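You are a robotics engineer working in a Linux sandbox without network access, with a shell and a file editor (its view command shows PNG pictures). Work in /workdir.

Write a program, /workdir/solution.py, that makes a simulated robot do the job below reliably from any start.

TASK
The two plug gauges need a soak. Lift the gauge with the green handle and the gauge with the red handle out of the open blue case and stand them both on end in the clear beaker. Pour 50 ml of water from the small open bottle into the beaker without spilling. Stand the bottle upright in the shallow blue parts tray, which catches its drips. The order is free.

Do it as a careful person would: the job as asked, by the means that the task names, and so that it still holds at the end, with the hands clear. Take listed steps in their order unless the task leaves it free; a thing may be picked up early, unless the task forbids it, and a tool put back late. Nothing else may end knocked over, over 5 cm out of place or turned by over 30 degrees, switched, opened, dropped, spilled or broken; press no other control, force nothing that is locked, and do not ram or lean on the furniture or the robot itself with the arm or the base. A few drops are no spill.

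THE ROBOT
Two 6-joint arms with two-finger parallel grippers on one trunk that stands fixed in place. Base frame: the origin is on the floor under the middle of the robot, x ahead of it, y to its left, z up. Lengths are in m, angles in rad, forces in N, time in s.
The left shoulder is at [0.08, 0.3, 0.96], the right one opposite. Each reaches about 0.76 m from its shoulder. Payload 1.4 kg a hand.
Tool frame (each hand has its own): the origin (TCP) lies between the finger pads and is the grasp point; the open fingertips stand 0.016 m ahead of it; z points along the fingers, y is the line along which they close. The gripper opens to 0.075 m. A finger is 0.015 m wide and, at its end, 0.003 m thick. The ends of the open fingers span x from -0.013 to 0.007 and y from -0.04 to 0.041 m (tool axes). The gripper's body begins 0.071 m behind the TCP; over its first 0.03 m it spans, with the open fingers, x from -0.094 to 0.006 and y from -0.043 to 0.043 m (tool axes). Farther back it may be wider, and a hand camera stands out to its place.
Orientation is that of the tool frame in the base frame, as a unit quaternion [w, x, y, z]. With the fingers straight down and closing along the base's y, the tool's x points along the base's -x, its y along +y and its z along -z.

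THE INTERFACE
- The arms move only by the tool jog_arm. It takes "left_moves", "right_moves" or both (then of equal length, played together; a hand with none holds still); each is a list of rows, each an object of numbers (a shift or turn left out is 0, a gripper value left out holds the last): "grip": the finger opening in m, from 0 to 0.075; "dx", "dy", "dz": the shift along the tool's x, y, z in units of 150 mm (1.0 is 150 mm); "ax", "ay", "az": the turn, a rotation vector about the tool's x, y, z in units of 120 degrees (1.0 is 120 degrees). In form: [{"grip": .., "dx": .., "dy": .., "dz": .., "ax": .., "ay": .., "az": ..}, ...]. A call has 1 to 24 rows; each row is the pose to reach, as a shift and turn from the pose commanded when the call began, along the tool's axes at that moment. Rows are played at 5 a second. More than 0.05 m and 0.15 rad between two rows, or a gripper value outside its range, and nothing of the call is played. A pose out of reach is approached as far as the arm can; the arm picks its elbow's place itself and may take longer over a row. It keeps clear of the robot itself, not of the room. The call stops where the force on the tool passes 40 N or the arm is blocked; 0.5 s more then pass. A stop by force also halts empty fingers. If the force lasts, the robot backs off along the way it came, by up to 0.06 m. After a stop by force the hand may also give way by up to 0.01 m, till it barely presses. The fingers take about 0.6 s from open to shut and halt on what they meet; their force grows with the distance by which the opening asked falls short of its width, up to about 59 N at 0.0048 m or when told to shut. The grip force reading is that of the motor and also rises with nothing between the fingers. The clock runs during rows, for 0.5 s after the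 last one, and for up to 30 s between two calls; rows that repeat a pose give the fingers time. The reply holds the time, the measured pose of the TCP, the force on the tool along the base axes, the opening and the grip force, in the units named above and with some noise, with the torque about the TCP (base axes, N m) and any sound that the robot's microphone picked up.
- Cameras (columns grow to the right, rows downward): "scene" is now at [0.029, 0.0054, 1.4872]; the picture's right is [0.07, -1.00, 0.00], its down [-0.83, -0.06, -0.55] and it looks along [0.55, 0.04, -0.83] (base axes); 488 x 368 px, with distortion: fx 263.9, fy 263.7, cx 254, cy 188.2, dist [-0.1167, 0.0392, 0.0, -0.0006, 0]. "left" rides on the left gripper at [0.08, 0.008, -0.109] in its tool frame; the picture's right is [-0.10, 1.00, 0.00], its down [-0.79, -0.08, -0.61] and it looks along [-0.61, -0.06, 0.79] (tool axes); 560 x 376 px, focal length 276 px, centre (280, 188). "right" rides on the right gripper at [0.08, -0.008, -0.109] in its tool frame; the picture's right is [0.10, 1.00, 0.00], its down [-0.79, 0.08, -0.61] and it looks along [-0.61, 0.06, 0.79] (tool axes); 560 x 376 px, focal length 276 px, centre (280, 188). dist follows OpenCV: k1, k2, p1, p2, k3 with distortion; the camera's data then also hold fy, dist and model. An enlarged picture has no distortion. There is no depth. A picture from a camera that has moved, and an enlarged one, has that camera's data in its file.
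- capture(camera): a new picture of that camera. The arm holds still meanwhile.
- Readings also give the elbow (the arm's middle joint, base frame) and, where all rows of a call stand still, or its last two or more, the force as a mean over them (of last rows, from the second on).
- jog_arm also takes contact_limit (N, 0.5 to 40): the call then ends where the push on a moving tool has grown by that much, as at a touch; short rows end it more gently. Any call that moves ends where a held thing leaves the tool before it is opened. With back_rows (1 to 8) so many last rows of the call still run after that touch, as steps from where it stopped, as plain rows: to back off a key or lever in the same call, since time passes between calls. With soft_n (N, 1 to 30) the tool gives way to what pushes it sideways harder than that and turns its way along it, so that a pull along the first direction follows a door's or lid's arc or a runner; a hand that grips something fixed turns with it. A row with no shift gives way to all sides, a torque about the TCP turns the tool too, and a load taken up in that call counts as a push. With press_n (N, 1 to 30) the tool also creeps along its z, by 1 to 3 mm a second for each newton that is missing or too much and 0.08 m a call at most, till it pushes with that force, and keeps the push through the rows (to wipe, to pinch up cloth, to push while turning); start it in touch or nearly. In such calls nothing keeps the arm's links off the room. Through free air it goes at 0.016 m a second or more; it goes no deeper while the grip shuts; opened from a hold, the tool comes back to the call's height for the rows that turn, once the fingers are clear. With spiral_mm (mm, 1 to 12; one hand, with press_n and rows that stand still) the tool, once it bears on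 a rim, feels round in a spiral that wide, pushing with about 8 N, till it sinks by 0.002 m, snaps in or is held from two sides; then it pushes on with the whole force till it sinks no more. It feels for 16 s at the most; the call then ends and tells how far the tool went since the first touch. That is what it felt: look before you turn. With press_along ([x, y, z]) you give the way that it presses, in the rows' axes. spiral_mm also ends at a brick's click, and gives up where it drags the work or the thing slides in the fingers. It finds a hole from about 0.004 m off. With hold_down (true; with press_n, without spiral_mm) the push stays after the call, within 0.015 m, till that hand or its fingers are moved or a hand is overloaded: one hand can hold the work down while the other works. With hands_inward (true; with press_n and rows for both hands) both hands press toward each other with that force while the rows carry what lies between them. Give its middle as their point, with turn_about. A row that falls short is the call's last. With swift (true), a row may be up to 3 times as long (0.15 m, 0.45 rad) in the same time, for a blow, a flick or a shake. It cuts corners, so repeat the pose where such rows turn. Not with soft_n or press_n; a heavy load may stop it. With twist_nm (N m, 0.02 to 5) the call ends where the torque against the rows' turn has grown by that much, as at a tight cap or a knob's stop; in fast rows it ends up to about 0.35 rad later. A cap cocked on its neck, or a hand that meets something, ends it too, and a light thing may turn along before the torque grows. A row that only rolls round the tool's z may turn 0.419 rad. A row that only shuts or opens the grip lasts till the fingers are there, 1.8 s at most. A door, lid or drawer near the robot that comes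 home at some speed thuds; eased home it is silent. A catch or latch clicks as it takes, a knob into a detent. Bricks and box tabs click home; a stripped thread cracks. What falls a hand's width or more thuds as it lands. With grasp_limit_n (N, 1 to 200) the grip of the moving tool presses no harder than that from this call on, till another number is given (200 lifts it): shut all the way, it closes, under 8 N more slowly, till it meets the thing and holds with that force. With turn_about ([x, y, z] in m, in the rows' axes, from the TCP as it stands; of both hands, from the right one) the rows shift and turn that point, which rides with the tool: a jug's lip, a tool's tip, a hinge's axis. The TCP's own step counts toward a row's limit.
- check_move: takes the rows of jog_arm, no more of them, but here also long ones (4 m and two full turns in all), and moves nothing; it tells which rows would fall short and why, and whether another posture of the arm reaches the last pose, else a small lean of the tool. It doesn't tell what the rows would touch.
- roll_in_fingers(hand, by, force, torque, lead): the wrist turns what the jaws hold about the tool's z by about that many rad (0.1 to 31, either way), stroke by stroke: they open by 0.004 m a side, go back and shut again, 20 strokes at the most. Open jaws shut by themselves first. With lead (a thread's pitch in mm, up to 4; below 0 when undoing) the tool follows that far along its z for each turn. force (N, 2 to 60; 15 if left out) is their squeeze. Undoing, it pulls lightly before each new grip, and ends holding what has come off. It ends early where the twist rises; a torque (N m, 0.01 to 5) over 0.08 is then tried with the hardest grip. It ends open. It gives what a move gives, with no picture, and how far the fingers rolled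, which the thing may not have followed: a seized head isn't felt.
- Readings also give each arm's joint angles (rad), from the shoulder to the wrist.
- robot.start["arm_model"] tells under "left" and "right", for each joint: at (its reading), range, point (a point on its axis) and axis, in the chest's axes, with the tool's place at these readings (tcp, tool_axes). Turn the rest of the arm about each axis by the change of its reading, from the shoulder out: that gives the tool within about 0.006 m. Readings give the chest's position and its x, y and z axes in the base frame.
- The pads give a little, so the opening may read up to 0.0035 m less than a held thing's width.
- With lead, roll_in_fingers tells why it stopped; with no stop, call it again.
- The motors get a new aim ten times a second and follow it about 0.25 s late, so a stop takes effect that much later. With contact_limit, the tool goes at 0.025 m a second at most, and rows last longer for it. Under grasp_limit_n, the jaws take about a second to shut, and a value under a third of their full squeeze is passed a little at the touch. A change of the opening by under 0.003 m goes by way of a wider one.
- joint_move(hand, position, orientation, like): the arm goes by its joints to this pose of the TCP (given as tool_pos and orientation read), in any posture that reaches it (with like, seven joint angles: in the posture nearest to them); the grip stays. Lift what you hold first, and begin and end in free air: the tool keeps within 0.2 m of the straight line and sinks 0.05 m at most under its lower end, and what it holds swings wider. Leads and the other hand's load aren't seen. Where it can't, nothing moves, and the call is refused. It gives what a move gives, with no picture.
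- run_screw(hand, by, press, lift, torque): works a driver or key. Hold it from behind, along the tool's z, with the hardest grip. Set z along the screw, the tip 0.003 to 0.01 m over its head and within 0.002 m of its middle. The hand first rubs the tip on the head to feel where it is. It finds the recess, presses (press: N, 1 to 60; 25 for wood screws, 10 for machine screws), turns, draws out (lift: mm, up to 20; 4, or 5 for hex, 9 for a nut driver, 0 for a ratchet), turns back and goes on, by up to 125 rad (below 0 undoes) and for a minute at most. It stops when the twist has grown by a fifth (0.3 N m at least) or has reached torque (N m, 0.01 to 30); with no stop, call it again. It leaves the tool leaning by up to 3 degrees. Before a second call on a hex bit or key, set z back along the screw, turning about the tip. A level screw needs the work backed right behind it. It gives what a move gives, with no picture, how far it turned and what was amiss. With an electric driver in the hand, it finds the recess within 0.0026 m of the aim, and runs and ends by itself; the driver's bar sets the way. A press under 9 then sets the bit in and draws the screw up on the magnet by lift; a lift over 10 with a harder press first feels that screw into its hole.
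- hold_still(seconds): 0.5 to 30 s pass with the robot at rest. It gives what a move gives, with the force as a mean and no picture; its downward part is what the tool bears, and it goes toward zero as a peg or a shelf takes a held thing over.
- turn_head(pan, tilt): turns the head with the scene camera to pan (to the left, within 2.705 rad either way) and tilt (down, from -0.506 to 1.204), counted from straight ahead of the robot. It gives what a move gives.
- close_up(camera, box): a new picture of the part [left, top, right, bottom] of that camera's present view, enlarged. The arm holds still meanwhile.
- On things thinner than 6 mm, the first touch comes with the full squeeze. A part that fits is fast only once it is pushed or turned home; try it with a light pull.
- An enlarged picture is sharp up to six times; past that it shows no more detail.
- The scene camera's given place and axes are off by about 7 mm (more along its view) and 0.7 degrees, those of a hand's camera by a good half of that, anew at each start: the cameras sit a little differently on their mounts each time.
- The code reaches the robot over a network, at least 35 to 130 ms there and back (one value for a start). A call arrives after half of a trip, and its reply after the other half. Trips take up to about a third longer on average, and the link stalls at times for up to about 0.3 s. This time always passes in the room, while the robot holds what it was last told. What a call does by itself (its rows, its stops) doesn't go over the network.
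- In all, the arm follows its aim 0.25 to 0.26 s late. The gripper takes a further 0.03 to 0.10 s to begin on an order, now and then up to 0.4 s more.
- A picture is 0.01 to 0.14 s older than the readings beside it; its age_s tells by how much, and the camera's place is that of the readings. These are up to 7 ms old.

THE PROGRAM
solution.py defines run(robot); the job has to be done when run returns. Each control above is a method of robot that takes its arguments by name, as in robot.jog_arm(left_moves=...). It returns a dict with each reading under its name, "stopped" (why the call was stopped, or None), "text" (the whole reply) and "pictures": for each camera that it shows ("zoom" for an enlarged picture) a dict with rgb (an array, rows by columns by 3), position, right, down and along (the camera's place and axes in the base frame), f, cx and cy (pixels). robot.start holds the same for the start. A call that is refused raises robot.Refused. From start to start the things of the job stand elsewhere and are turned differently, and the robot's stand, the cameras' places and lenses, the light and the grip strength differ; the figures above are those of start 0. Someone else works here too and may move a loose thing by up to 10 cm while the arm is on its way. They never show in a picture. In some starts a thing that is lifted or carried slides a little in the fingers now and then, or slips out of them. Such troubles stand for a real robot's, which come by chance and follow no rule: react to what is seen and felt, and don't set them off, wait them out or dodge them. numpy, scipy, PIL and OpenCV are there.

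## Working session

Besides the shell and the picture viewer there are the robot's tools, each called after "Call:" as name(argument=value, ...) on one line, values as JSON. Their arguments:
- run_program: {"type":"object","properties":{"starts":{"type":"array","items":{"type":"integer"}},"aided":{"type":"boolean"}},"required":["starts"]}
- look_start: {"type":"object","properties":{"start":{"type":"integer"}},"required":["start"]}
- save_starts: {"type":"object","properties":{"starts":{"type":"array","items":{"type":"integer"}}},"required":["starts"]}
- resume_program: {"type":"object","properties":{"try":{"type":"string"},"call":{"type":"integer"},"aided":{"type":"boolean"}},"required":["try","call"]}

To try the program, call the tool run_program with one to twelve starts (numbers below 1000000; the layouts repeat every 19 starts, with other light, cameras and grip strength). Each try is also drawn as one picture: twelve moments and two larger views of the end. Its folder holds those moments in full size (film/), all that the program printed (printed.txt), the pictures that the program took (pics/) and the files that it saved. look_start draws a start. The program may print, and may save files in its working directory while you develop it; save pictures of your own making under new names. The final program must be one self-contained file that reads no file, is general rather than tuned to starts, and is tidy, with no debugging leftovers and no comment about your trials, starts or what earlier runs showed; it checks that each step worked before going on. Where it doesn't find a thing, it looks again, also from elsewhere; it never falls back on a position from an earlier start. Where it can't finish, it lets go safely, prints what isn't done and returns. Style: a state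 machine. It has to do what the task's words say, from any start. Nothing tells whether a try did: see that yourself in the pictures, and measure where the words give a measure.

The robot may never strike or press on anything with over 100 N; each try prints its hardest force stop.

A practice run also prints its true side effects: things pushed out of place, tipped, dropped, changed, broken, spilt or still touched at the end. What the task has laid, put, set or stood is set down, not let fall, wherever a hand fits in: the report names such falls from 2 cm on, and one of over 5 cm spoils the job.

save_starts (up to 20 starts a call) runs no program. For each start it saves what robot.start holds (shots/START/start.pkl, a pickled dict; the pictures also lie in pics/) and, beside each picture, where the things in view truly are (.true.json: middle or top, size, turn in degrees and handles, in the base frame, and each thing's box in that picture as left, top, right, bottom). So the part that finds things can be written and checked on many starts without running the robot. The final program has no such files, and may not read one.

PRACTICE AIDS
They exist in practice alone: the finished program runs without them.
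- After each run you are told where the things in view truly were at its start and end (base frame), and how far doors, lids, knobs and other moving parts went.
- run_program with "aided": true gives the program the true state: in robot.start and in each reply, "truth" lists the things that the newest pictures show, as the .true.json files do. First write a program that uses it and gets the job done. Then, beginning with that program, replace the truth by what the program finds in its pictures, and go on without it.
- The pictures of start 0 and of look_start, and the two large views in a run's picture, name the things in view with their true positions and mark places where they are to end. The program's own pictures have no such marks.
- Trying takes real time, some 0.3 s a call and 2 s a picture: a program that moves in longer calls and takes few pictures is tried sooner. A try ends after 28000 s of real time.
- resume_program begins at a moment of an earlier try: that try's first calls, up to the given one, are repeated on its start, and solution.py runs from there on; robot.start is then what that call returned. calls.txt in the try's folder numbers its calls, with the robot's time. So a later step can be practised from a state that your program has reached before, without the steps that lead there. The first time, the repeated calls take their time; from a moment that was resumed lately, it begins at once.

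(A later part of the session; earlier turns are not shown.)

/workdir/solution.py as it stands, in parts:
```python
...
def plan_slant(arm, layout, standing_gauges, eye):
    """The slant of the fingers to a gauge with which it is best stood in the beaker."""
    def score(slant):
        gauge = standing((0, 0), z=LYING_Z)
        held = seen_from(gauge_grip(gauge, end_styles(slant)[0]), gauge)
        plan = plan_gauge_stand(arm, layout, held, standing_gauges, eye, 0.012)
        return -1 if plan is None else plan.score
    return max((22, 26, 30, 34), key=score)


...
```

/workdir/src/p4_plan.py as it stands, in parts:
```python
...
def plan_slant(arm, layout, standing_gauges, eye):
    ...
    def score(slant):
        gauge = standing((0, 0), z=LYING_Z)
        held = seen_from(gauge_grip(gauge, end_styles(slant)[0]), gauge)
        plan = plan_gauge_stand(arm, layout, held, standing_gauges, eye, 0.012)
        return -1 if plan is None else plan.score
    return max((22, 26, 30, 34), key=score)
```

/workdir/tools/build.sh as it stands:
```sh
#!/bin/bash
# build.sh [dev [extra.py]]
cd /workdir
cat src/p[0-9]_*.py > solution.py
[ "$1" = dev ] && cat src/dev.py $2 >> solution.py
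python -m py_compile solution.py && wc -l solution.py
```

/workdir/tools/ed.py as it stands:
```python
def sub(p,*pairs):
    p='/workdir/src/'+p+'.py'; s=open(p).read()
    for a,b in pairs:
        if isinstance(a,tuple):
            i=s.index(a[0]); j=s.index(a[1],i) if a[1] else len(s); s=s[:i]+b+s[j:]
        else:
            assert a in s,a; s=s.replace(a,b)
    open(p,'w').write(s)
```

```bash
cd /workdir; cat /tmp/r4.py; diff /tmp/src_044/p4_plan.py src/p4_plan.py; python /tmp/r4.py
```

```text
import sys; sys.path.insert(0,'/workdir/tools')
from lib import *
for k in range(19):
    s,T,L,Rr,lay=fake(k); eye=np.array(s['pictures']['scene']['position']); st=[]; out=f'{k} {lay.beaker.p[:2]}'
    for n in range(2):
        t=time.time(); sl=plan_slant(Rr,lay,st,eye); g=standing((0,0),z=LYING_Z); held=seen_from(gauge_grip(g,end_styles(sl)[0]),g)
        r=plan_gauge_stand(Rr,lay,held,st,eye,0.002); d=r.way_down[-1]; G=composed(d,held)
        b=gripper_points(.019); b=np.concatenate([b-[0,0,z] for z in np.arange(0,.0048,.0004)]); P=placed(b[b[:,2]>-.07],d)-lay.beaker.p
        c=(P[np.hypot(P[:,0],P[:,1])>BEAKER_BORE,2].min()-BEAKER_HEIGHT)*1000
        out+=f" | sl {sl} {hp(d.R)} foot {np.rint(1000*(placed(GAUGE_FOOT,G)-lay.beaker.p)@turn_about(UP,heading_of(d.R[:,2]))).astype(int)} lean {angle_between(G.R[:,0],-UP):.0f} c {c:.1f} gap {[round(1000*float(room_from_gauge(o,placed(GAUGE,G))),1) for o in st]} {time.time()-t:.1f}s"
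        f=placed(GAUGE_FOOT,G); st.append(Pose(np.array([f[0],f[1],.884+.053]),turn_between([1,0,0],-UP)))
    print(out)
10c10,11
< LEAST_BOTTLE_GAP, LEAST_GAP = 0.043, 0.008  # below these the fingers are off the bottle's body, and empty
---
> LEAST_BOTTLE_GAP, LEAST_HANDLE_GAP = 0.043, 0.0105  # below these the fingers are off the bottle's body, off a gauge's handle
> LEAST_GAP = 0.008  # and below this they are empty
176a178,188
> def plan_foot_look(arm, layout, path, tilt):
>     """A pose near one of a pour path, in which the bottle does not hide the beaker's foot from the hand's camera."""
>     start, obstacles, options = path.at(tilt), layout.obstacles(), []
>     for aside, back in itertools.product((0, 0.015, 0.03, 0.045), (0, 0.02, 0.04)):
>         pose = shifted(start, aside * (level(path.toward + 90) + 0.3 * UP) - back * level(path.toward))
>         sight = sight_room(placed(HAND_CAMERA, pose), layout.beaker.p, placed(BOTTLE, composed(pose, path.held)))
>         if least_room(obstacles, path.body, pose) > 0.025:
>             options.append((min(sight, 0.028) - 0.1 * (aside + back), [pose], pose))
>     return best_reachable(arm, options, 0.005) or start
> 
> 
266c278
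< def plan_gauge_lay(arm, layout, view, held, next_slant):
---
> def plan_gauge_lay(arm, layout, view, held, next_slant, carry_z):
276c288
<                 poses = Pose(standing(down.p, z=GAUGE_CARRY_Z).p, R), down
---
>                 poses = Pose(standing(down.p, z=carry_z).p, R), down
296c308
<     """The least distance from the wall, for sets of points in or over the beaker; over the rim, little height is enough."""
---
>     """The least distance from the wall, for sets of points that are meant to be in or over the beaker."""
298c310
<     return np.maximum(inside, 3 * (points[..., 2] - BEAKER_HEIGHT) + 0.012).min(axis=-1)
---
>     return np.maximum(inside, 3 * (points[..., 2] - BEAKER_HEIGHT)).min(axis=-1)
340c352
<     spots = np.array(list(itertools.product(np.arange(-0.014, 0.021, 0.002), np.arange(-0.015, 0.016, 0.003), DROPS)))
---
>     spots = np.array(list(itertools.product(np.arange(-0.015, 0.02, 0.002), np.arange(-0.015, 0.016, 0.003), DROPS)))
350,351c362,363
<         scores -= np.interp(spots[:, 2], (0.003, 0.007, 0.017), (0, 0.0015, 0.009)) + 0.001 * abs(lean)
<         scores -= 0 if standing_gauges else 0.5 * np.hypot(spots[:, 0] - 0.016, spots[:, 1])
---
>         scores -= np.interp(spots[:, 2], (0.003, 0.007, 0.011, 0.017), (0, 0.0015, 0.0045, 0.016)) + 0.001 * abs(lean)
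>         scores -= 0 if standing_gauges else 1.2 * np.hypot(spots[:, 0] - 0.019, spots[:, 1])
0 [ 0.528 -0.005] | sl 34 41/34 foot [19  0  6] lean 0 c 10.3 gap [] 0.6s | sl 34 41/34 foot [ 1  0 10] lean 0 c 4.6 gap [5.1] 3.2s
1 [0.46  0.067] | sl 30 49/30 foot [19  0  6] lean 0 c 6.2 gap [] 0.7s | sl 34 49/34 foot [ 1  0 10] lean 0 c 4.6 gap [5.1] 3.1s
2 [0.474 0.017] | sl 30 45/30 foot [19  0  6] lean 0 c 6.2 gap [] 0.6s | sl 34 45/34 foot [ 1  0 10] lean 0 c 4.6 gap [5.1] 3.1s
3 [0.418 0.053] | sl 30 49/30 foot [19  0  6] lean 0 c 6.2 gap [] 0.7s | sl 34 49/34 foot [ 1  0 10] lean 0 c 4.6 gap [5.1] 3.4s
4 [0.61  0.029] | sl 30 56/30 foot [19  0  6] lean 0 c 6.2 gap [] 0.8s | sl 34 56/34 foot [ 1  0 10] lean 0 c 4.6 gap [5.1] 3.4s
5 [0.44  0.096] | sl 30 53/30 foot [19  0  6] lean 0 c 6.2 gap [] 0.7s | sl 34 53/34 foot [ 1  0 10] lean 0 c 4.6 gap [5.1] 3.4s
6 [ 0.464 -0.003] | sl 30 53/30 foot [19  0  6] lean 0 c 6.2 gap [] 0.7s | sl 34 53/34 foot [ 1  0 10] lean 0 c 4.6 gap [5.1] 3.4s
7 [0.514 0.028] | sl 34 32/34 foot [19  0  6] lean 0 c 10.3 gap [] 0.7s | sl 34 32/34 foot [ 1  0 10] lean 0 c 4.6 gap [5.1] 3.5s
8 [0.43  0.063] | sl 30 46/30 foot [19  0  6] lean 0 c 6.2 gap [] 0.7s | sl 34 46/34 foot [ 1  0 10] lean 0 c 4.6 gap [5.1] 3.6s
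9 [0.414 0.074] | sl 30 49/30 foot [19  0  6] lean 0 c 6.2 gap [] 0.7s | sl 34 49/34 foot [ 1  0 10] lean 0 c 4.6 gap [5.1] 3.4s
10 [0.574 0.095] | sl 30 37/30 foot [19  0  6] lean 0 c 6.2 gap [] 0.8s | sl 34 37/34 foot [ 1  0 10] lean 0 c 4.6 gap [5.1] 3.6s
11 [ 0.531 -0.01 ] | sl 34 52/34 foot [19  0  6] lean 0 c 10.3 gap [] 0.9s | sl 34 52/34 foot [ 1  0 10] lean 0 c 4.6 gap [5.1] 4.4s
12 [0.475 0.012] | sl 30 44/30 foot [19  0  6] lean 0 c 6.2 gap [] 0.9s | sl 34 44/34 foot [ 1  0 10] lean 0 c 4.6 gap [5.1] 4.2s
13 [0.601 0.108] | sl 26 53/26 foot [19  0  8] lean 0 c 4.2 gap [] 1.3s | sl 26 53/26 foot [ 1  0 14] lean 0 c 2.9 gap [5.1] 4.9s
14 [0.515 0.001] | sl 30 40/30 foot [19  0  6] lean 0 c 6.2 gap [] 0.9s | sl 34 40/34 foot [ 1  0 10] lean 0 c 4.6 gap [5.1] 4.5s
15 [0.531 0.013] | sl 30 57/30 foot [19  0  6] lean 0 c 6.2 gap [] 0.9s | sl 34 57/34 foot [ 1  0 10] lean 0 c 4.6 gap [5.1] 4.5s
16 [ 0.554 -0.009] | sl 30 40/30 foot [19  0  6] lean 0 c 6.2 gap [] 1.0s | sl 34 40/34 foot [ 1  0 10] lean 0 c 4.6 gap [5.1] 4.7s
17 [0.552 0.027] | sl 30 55/30 foot [19  0  6] lean 0 c 6.2 gap [] 1.0s | sl 34 55/34 foot [ 1  0 10] lean 0 c 4.6 gap [5.1] 4.6s
18 [0.552 0.065] | sl 30 49/30 foot [19  0  6] lean 0 c 6.2 gap [] 1.0s | sl 34 49/34 foot [ 1  0 10] lean 0 c 4.6 gap [5.1] 4.3s
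```

```bash
cd /workdir; sed -n 305,372p src/p5_job.py; sed -n 1,60p src/p1_core.py
```

```text
        return self.grip_gauge if self.colour in self.task and not self.setbacks[self.task] else self.survey

    def post_watch(self):
        """Set the left hand's camera to watch the beaker's mouth: with the head, it will see the gauge in depth."""
        arm, beaker = self.left, self.layout.beaker
        arm.error = NO_ERROR
        pose = plan_watch(arm, self.layout, self.eye, self.watch_places)
        if pose is None:
            raise Setback("no place to watch the beaker from")
        self.watch_places.append(pose.p)
        arm.travel(pose, self.layout.obstacles(), grip=WIDE_OPEN)
        arm.settle(0.005)
        self.glance()
        arm.camera.look()
        guess = spot_near_beaker(arm.camera.close_up(placed(ROUND_MOUTH, beaker)), beaker, RIM, 0.001, 8)
        self.correct_left(fit_near_rim(arm.camera.close_up(placed(circle(0.05, RIM[2]), guess)), guess))
        arm.camera.look()
        self.bare_close_ups = self.views_over_beaker()
        return self.carry_gauge

    def carry_gauge(self):
        arm = self.right
        arm.error, self.error_at_beaker = self.error_at_beaker, NO_ERROR
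        plan = self.plan_stand(0.004)
        if plan is None:
            return self.grip_anew
        self.take_gauge_to(plan.high, turn_first=True)
        return self.aim_gauge

    def aim_gauge(self):
        """Bring the gauge exactly over its spot in the beaker."""
        arm = self.right
        for attempt in range(5):
            self.check_gauge()
            self.sight_gauge(0.015 if attempt else 0.04)
            self.stand = self.plan_stand(0.002)
            if self.stand is None:
                return self.grip_anew
            high, pose = self.stand.high, arm.pose
            if flat_distance(high.p, pose.p) < 0.005 and angle_between(high.R[:, 2], pose.R[:, 2]) < 4:
                self.error_at_beaker = arm.error
                return self.stand_gauge
            arm.creep(shifted(high, 0.005 * UP), high)
        raise Setback("the gauge does not come to rest over its spot")

    def stand_gauge(self):
        """Lower the gauge to the beaker's floor, with another look on the way, and let it go."""
        arm, (_, high, middle, (*above, down)) = self.right, self.stand
        self.way_out = [above[0], middle, high]
        arm.creep(Pose((high.p + middle.p) / 2, middle.R), middle)
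        if self.sight_gauge(0.012) > 0.007:
            raise Setback("the gauge is not where it should be")
        arm.creep(*above)
        if arm.pose.p[2] - above[-1].p[2] > 0.007:
            raise Setback("the gauge did not go down into the beaker")
        arm.sink_to(down.p[2])
        self.feel_gauge()
        self.feet[self.colour] = placed(GAUGE_FOOT, composed(arm.pose, self.held_gauge)) - self.layout.beaker.p
        arm.set_gap(RELEASE_GAP)
        self.held_gauge, self.watch_places = None, []
        self.link.wait(0.5)
        self.leave_beaker()
        return self.survey

    def grip_anew(self):
        print("The gauge sits badly in the fingers; it is laid down to be gripped anew.")
        self.setbacks[self.task] += 1
        return self.lay_gauge if self.setbacks[self.task] < MOST_SETBACKS else self.survey
"""Soak two plug gauges: pour 50 ml into the beaker, stand the bottle in the tray, stand the gauges in the beaker.

The left hand works the bottle and the right hand the gauges. The head camera finds things roughly and reads the
water level; each hand's own camera guides that hand, because the arms are soft and their readings are a little off.
Lengths are in m; angles are in rad, except headings, pitches and slants, which are in degrees.
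"""
import itertools
import math
from collections import Counter, namedtuple

import cv2
import numpy as np
from scipy import ndimage
from scipy.optimize import least_squares
from scipy.spatial.transform import Rotation
from scipy.special import ndtr

# Sizes of the workplace and its things.
BENCH_Z = 0.88
BEAKER_RADIUS, BEAKER_BORE, BEAKER_HEIGHT, BEAKER_FLOOR = 0.036, 0.033, 0.095, 0.003
BOTTLE_RADIUS, BOTTLE_HEIGHT, MOUTH_RADIUS = 0.0245, 0.14, 0.011
TRAY_SIZE, TRAY_FLOOR = (0.15, 0.11, 0.018), 0.004
CASE_SIZE, CASE_WALL, CASE_FLOOR, LID_OPEN = (0.13, 0.164, 0.028), 0.005, 0.0035, 105
LID_SIZE, LABEL_SPAN = (0.012, 0.164, 0.132), (0.051, 0.090)
FOOT_RING, RIM = (0.0219, 0.0265, 0.001), (0.0337, 0.0354, 0.094)  # inner radius, outer radius, height
SPOUT_LENGTH, SPOUT_ARC = 0.0035, 29
CASE_WALLS = [((x, 0, 0.014), (CASE_WALL, 0.164, 0.028)) for x in (-0.0625, 0.0625)]
CASE_WALLS += [((0, y, 0.014), (0.13, CASE_WALL, 0.028)) for y in (-0.0795, 0.0795)]
CASE_CATCH = (-0.072, 0.02, 0.023), (0.02, 0.02, 0.046)  # middle and size, like the walls
WATER_INDEX = 1.333
WORK_AREA, GAUGE_AREA = ((0.28, 0.74), (-0.5, 0.55)), ((0.28, 0.74), (-0.8, 0.55))
CONTROLS_Y = 0.49  # the belt's controls stand on the bench somewhere left of this
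GAUGE_LENGTH, HANDLE_LENGTH, HANDLE_FLATS, HANDLE_RADIUS, STEEL_RADIUS = 0.08, 0.054, 0.013, 0.0072, 0.005

# The gripper in its tool frame: rows of (z, x of the finger's slanted edge, finger thickness).
FINGER = np.array([(0.016, -0.003, 0.003), (0.004, -0.014, 0.005), (-0.0085, -0.0255, 0.007), (-0.029, -0.046, 0.012),
                   (-0.041, -0.060, 0.016), (-0.047, -0.077, 0.018), (-0.053, -0.094, 0.020), (-0.095, -0.094, 0.022)])
FINGERTIP, FINGER_BACK, TIP_ROUNDING = np.array([FINGER[0, 1], 0, FINGER[0, 0]]), 0.0065, 0.0045
HAND_CAMERA = np.array([0.08, 0.0, -0.109])
WIDE_OPEN = 0.075
UP = np.array([0.0, 0.0, 1.0])


class Setback(Exception):
    """A step did not work out."""


# A picture that makes no sense may also end a step with a numerical error.
MISHAPS = (Setback, ArithmeticError, LookupError, ValueError, cv2.error)


# ---------------------------------------------------------------------------------------------------------- geometry

Pose = namedtuple("Pose", "p R")
ORIGIN = NO_ERROR = Pose(np.zeros(3), np.eye(3))


def unit(v):
    return np.asarray(v, float) / np.linalg.norm(v)
```

```bash
cd /workdir; cat /tmp/k1.py; ls runs | tail -16; python /tmp/k1.py $(ls runs | grep ^044) 2>&1 | tail -30
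```

```text
import sys; sys.path.insert(0,'/workdir/tools')
from lib import *
from multiprocessing import Pool
def pic(f):
    j=json.load(open(f[:-4]+'.json')); j['rgb']=cv2.imread(f)[...,::-1]; return j
def one(run):
    k=int(run.split('start')[1]); s,T=start_shot(k%19); b=standing(foot(T,'sample beaker'))
    P=sorted(glob.glob(f'/workdir/runs/{run}/pics/*_zoom.png')); out=[]; last=None
    for f in P:
        v=View(pic(f))
        if v.pose.p[2]<1.4: continue
        px=v.project(placed(BEAKER_HULL,b)); c=(px.max(0)+px.min(0))/2-v.size/2; h=np.ptp(px[:,1])/v.size[1]
        if np.abs(c).max()>35 or h<0.55: continue
        n=int(os.path.basename(f)[:3])
        if 30<n<150: continue
        r=fit_rim(v,b if last is None else last)
        if r.share<0.5: continue
        last=r.pose; p=np.round((r.pose.p-b.p)[:2]*1000,1)
        if out and np.abs(out[-1][1]-p).max()<0.5 and n-out[-1][0]<6: continue
        out.append((n,p))
    return run+' '+' '.join(f'{n}:{np.round(p-out[0][1],1)}' for n,p in out)
if __name__=='__main__':
    for l in Pool(3).map(one,sys.argv[1:]): print(l)
043_start33
043_start47
044_start110
044_start112
044_start113
044_start114
044_start115
044_start116
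044_start117
044_start119
044_start121
044_start123
044_start126
044_start127
045_start15
045_start7
044_start110 17:[0. 0.] 154:[-0.1  0.1] 258:[-0.1  0.1] 300:[-0.1  0.1] 408:[-0.3  0. ]
044_start112 17:[0. 0.] 154:[ 0.1 -0.1] 181:[ 0.1 -0.2] 207:[0.1 0. ] 233:[ 0.  -0.2] 259:[ 0.1 -0.1] 285:[ 0.1 -0.1] 311:[ 0.1 -0.1] 337:[0. 0.] 363:[0. 0.]
044_start113 17:[0. 0.] 151:[ 0.  -0.1] 175:[ 0.  -0.1] 215:[0. 0.] 265:[0. 0.] 335:[-3.8  0.1] 369:[-3.8  0.1] 417:[-3.8  0.1] 480:[-9.4  2.9]
044_start114 17:[0. 0.] 153:[0.1 0. ] 178:[0.1 0. ] 206:[0.1 0. ] 260:[0.1 0. ] 298:[0.1 0. ] 367:[0.1 0. ] 399:[0. 0.] 439:[0. 0.] 520:[ 2.2 -1.9]
044_start115 17:[0. 0.] 171:[0.  0.1] 249:[0.  0.2] 315:[-0.4  0.3] 421:[-1.2 -0.1]
044_start116 17:[0. 0.] 170:[0. 0.] 266:[0.  0.2] 360:[-2.1  0.5]
044_start117 
044_start119 17:[0. 0.] 151:[0.1 0. ] 176:[ 0.  -0.1] 274:[ 0.1 -0.1] 301:[0.  0.1] 356:[ 0.1 -0.1] 420:[-3.2  1.1]
044_start121 17:[0. 0.] 166:[ 0.1 -0.1] 194:[ 0.  -0.1] 229:[ 0.1 -0.1] 236:[0. 0.] 244:[ 0.1 -0.1] 251:[0. 0.] 259:[ 0.1 -0.1] 266:[0. 0.] 274:[ 0.1 -0.1] 281:[0. 0.] 289:[ 0.  -0.1] 296:[0. 0.] 304:[-0.1 -0.1] 311:[0. 0.] 319:[ 0.1 -0.1] 326:[0. 0.] 334:[ 0.1 -0.1] 341:[ 0.  -0.1]
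044_start123 17:[0. 0.] 187:[0. 0.] 217:[0.1 0. ] 318:[0.1 0. ] 390:[0. 0.] 429:[0. 0.] 493:[-2.   0.3]
044_start126 17:[0. 0.] 169:[0.1 0. ] 282:[0.1 0. ] 389:[ 3.5 -2.7]
044_start127 17:[0. 0.] 170:[0.3 0. ] 267:[0.3 0.1] 314:[0.4 0. ] 417:[ 0.7 -1.6]
```

```bash
cd /workdir; python - <<'E'
exec(open('/workdir/tools/ed.py').read())
sub('p4_plan',("LEAST_GAP = 0.008  #","LEAST_GAP = 0.006  #"),
 ("np.arange(-0.015, 0.02, 0.002), np.arange(-0.015, 0.016, 0.003)","np.arange(-0.014, 0.019, 0.002), np.arange(-0.015, 0.016, 0.003)"),
 ("spots[:, 0] - 0.019","spots[:, 0] - 0.018"),
 ("return -1 if plan is None else plan.score\n","return -1 if plan is None else plan.score + 1e-4 * slant\n"))
E
tools/build.sh; python /tmp/r4.py; grep -n "gap" runs/04[45]*/printed.txt | head; grep -h "slipped out" -r runs/04*/printed.txt | sort | uniq -c
```

```text
2088 solution.py
0 [ 0.528 -0.005] | sl 34 41/34 foot [18  0  6] lean 0 c 9.8 gap [] 0.9s | sl 34 41/34 foot [ 0  0 10] lean 0 c 3.7 gap [5.1] 3.7s
1 [0.46  0.067] | sl 34 49/34 foot [18  0  6] lean 0 c 9.8 gap [] 0.8s | sl 34 49/34 foot [ 0  0 10] lean 0 c 3.7 gap [5.1] 3.6s
2 [0.474 0.017] | sl 34 45/34 foot [18  0  6] lean 0 c 9.8 gap [] 0.7s | sl 34 45/34 foot [ 0  0 10] lean 0 c 3.7 gap [5.1] 3.6s
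3 [0.418 0.053] | sl 34 49/34 foot [18  0  6] lean 0 c 9.8 gap [] 0.8s | sl 34 49/34 foot [ 0  0 10] lean 0 c 3.7 gap [5.1] 3.6s
4 [0.61  0.029] | sl 30 56/30 foot [18  0  6] lean 0 c 5.6 gap [] 0.9s | sl 34 56/34 foot [ 0  0 10] lean 0 c 3.7 gap [5.1] 3.7s
5 [0.44  0.096] | sl 34 53/34 foot [18  0  6] lean 0 c 9.8 gap [] 0.8s | sl 34 53/34 foot [ 0  0 10] lean 0 c 3.7 gap [5.1] 3.7s
6 [ 0.464 -0.003] | sl 34 53/34 foot [18  0  6] lean 0 c 9.8 gap [] 0.8s | sl 34 53/34 foot [ 0  0 10] lean 0 c 3.7 gap [5.1] 4.0s
7 [0.514 0.028] | sl 34 32/34 foot [18  0  6] lean 0 c 9.8 gap [] 0.8s | sl 34 32/34 foot [ 0  0 10] lean 0 c 3.7 gap [5.1] 3.7s
8 [0.43  0.063] | sl 34 46/34 foot [18  0  6] lean 0 c 9.8 gap [] 0.9s | sl 34 46/34 foot [ 0  0 10] lean 0 c 3.7 gap [5.1] 3.7s
9 [0.414 0.074] | sl 34 49/34 foot [18  0  6] lean 0 c 9.8 gap [] 0.8s | sl 34 49/34 foot [ 0  0 10] lean 0 c 3.7 gap [5.1] 3.6s
10 [0.574 0.095] | sl 30 37/30 foot [18  0  6] lean 0 c 5.6 gap [] 0.9s | sl 34 37/34 foot [ 0  0 10] lean 0 c 3.7 gap [5.1] 3.6s
11 [ 0.531 -0.01 ] | sl 34 52/34 foot [18  0  6] lean 0 c 9.8 gap [] 0.8s | sl 34 39/34 foot [ 0  0 10] lean 0 c 3.7 gap [4.1] 3.5s
12 [0.475 0.012] | sl 34 44/34 foot [18  0  6] lean 0 c 9.8 gap [] 0.7s | sl 34 44/34 foot [ 0  0 10] lean 0 c 3.7 gap [5.1] 3.5s
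13 [0.601 0.108] | sl 26 53/26 foot [18  0  8] lean 0 c 3.6 gap [] 1.0s | sl 30 53/30 foot [ 2  0 10] lean 0 c 2.2 gap [3.2] 3.4s
14 [0.515 0.001] | sl 34 40/34 foot [18  0  6] lean 0 c 9.8 gap [] 0.7s | sl 34 40/34 foot [ 0  0 10] lean 0 c 3.7 gap [5.1] 3.3s
15 [0.531 0.013] | sl 34 57/34 foot [18  0  6] lean 0 c 9.8 gap [] 0.7s | sl 34 57/34 foot [ 0  0 10] lean 0 c 3.7 gap [5.1] 3.3s
16 [ 0.554 -0.009] | sl 34 40/34 foot [18  0  6] lean 0 c 9.8 gap [] 0.7s | sl 34 40/34 foot [ 0  0 10] lean 0 c 3.7 gap [5.1] 3.4s
17 [0.552 0.027] | sl 34 55/34 foot [18  0  6] lean 0 c 9.8 gap [] 0.7s | sl 34 55/34 foot [ 0  0 10] lean 0 c 3.7 gap [5.1] 3.2s
18 [0.552 0.065] | sl 34 49/34 foot [18  0  6] lean 0 c 9.8 gap [] 0.7s | sl 34 49/34 foot [ 0  0 10] lean 0 c 3.7 gap [5.1] 3.2s
      1 Setback in 'stand the green gauge': the gauge slipped out of the fingers
```

```bash
cd /workdir; python - <<'E'
exec(open('/workdir/tools/ed.py').read())
sub('p4_plan',
 ("np.arange(-0.014, 0.019, 0.002), np.arange(-0.015, 0.016, 0.003)","np.arange(-0.015, 0.02, 0.002), np.arange(-0.015, 0.016, 0.003)"),
 ("spots[:, 0] - 0.018","spots[:, 0] - 0.019"),
 ('''"""The slant of the fingers to a gauge with which it is best stood in the beaker."""''','''"""The slant of the fingers to a gauge with which it is best stood in the beaker; more slant clears the rim better."""'''))
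E
tools/build.sh; python /tmp/r4.py | sed -n '5p;11p;14p'; awk 'length>130' solution.py | wc -l; python -m pyflakes solution.py 2>&1 | head; tail -5 solution.py; rm -rf /tmp/src_046; cp -r src /tmp/src_046; cp solution.py /tmp/solution_046.py
```

```text
2088 solution.py
4 [0.61  0.029] | sl 30 56/30 foot [19  0  6] lean 0 c 6.2 gap [] 0.8s | sl 34 56/34 foot [ 1  0 10] lean 0 c 4.6 gap [5.1] 3.6s
10 [0.574 0.095] | sl 30 37/30 foot [19  0  6] lean 0 c 6.2 gap [] 1.0s | sl 34 37/34 foot [ 1  0 10] lean 0 c 4.6 gap [5.1] 3.8s
13 [0.601 0.108] | sl 26 53/26 foot [19  0  8] lean 0 c 4.2 gap [] 1.1s | sl 26 53/26 foot [ 1  0 14] lean 0 c 2.9 gap [5.1] 4.0s
0
python3.13: No module named pyflakes
        self.park(arm)


def run(robot):
    Job(robot).run()
```

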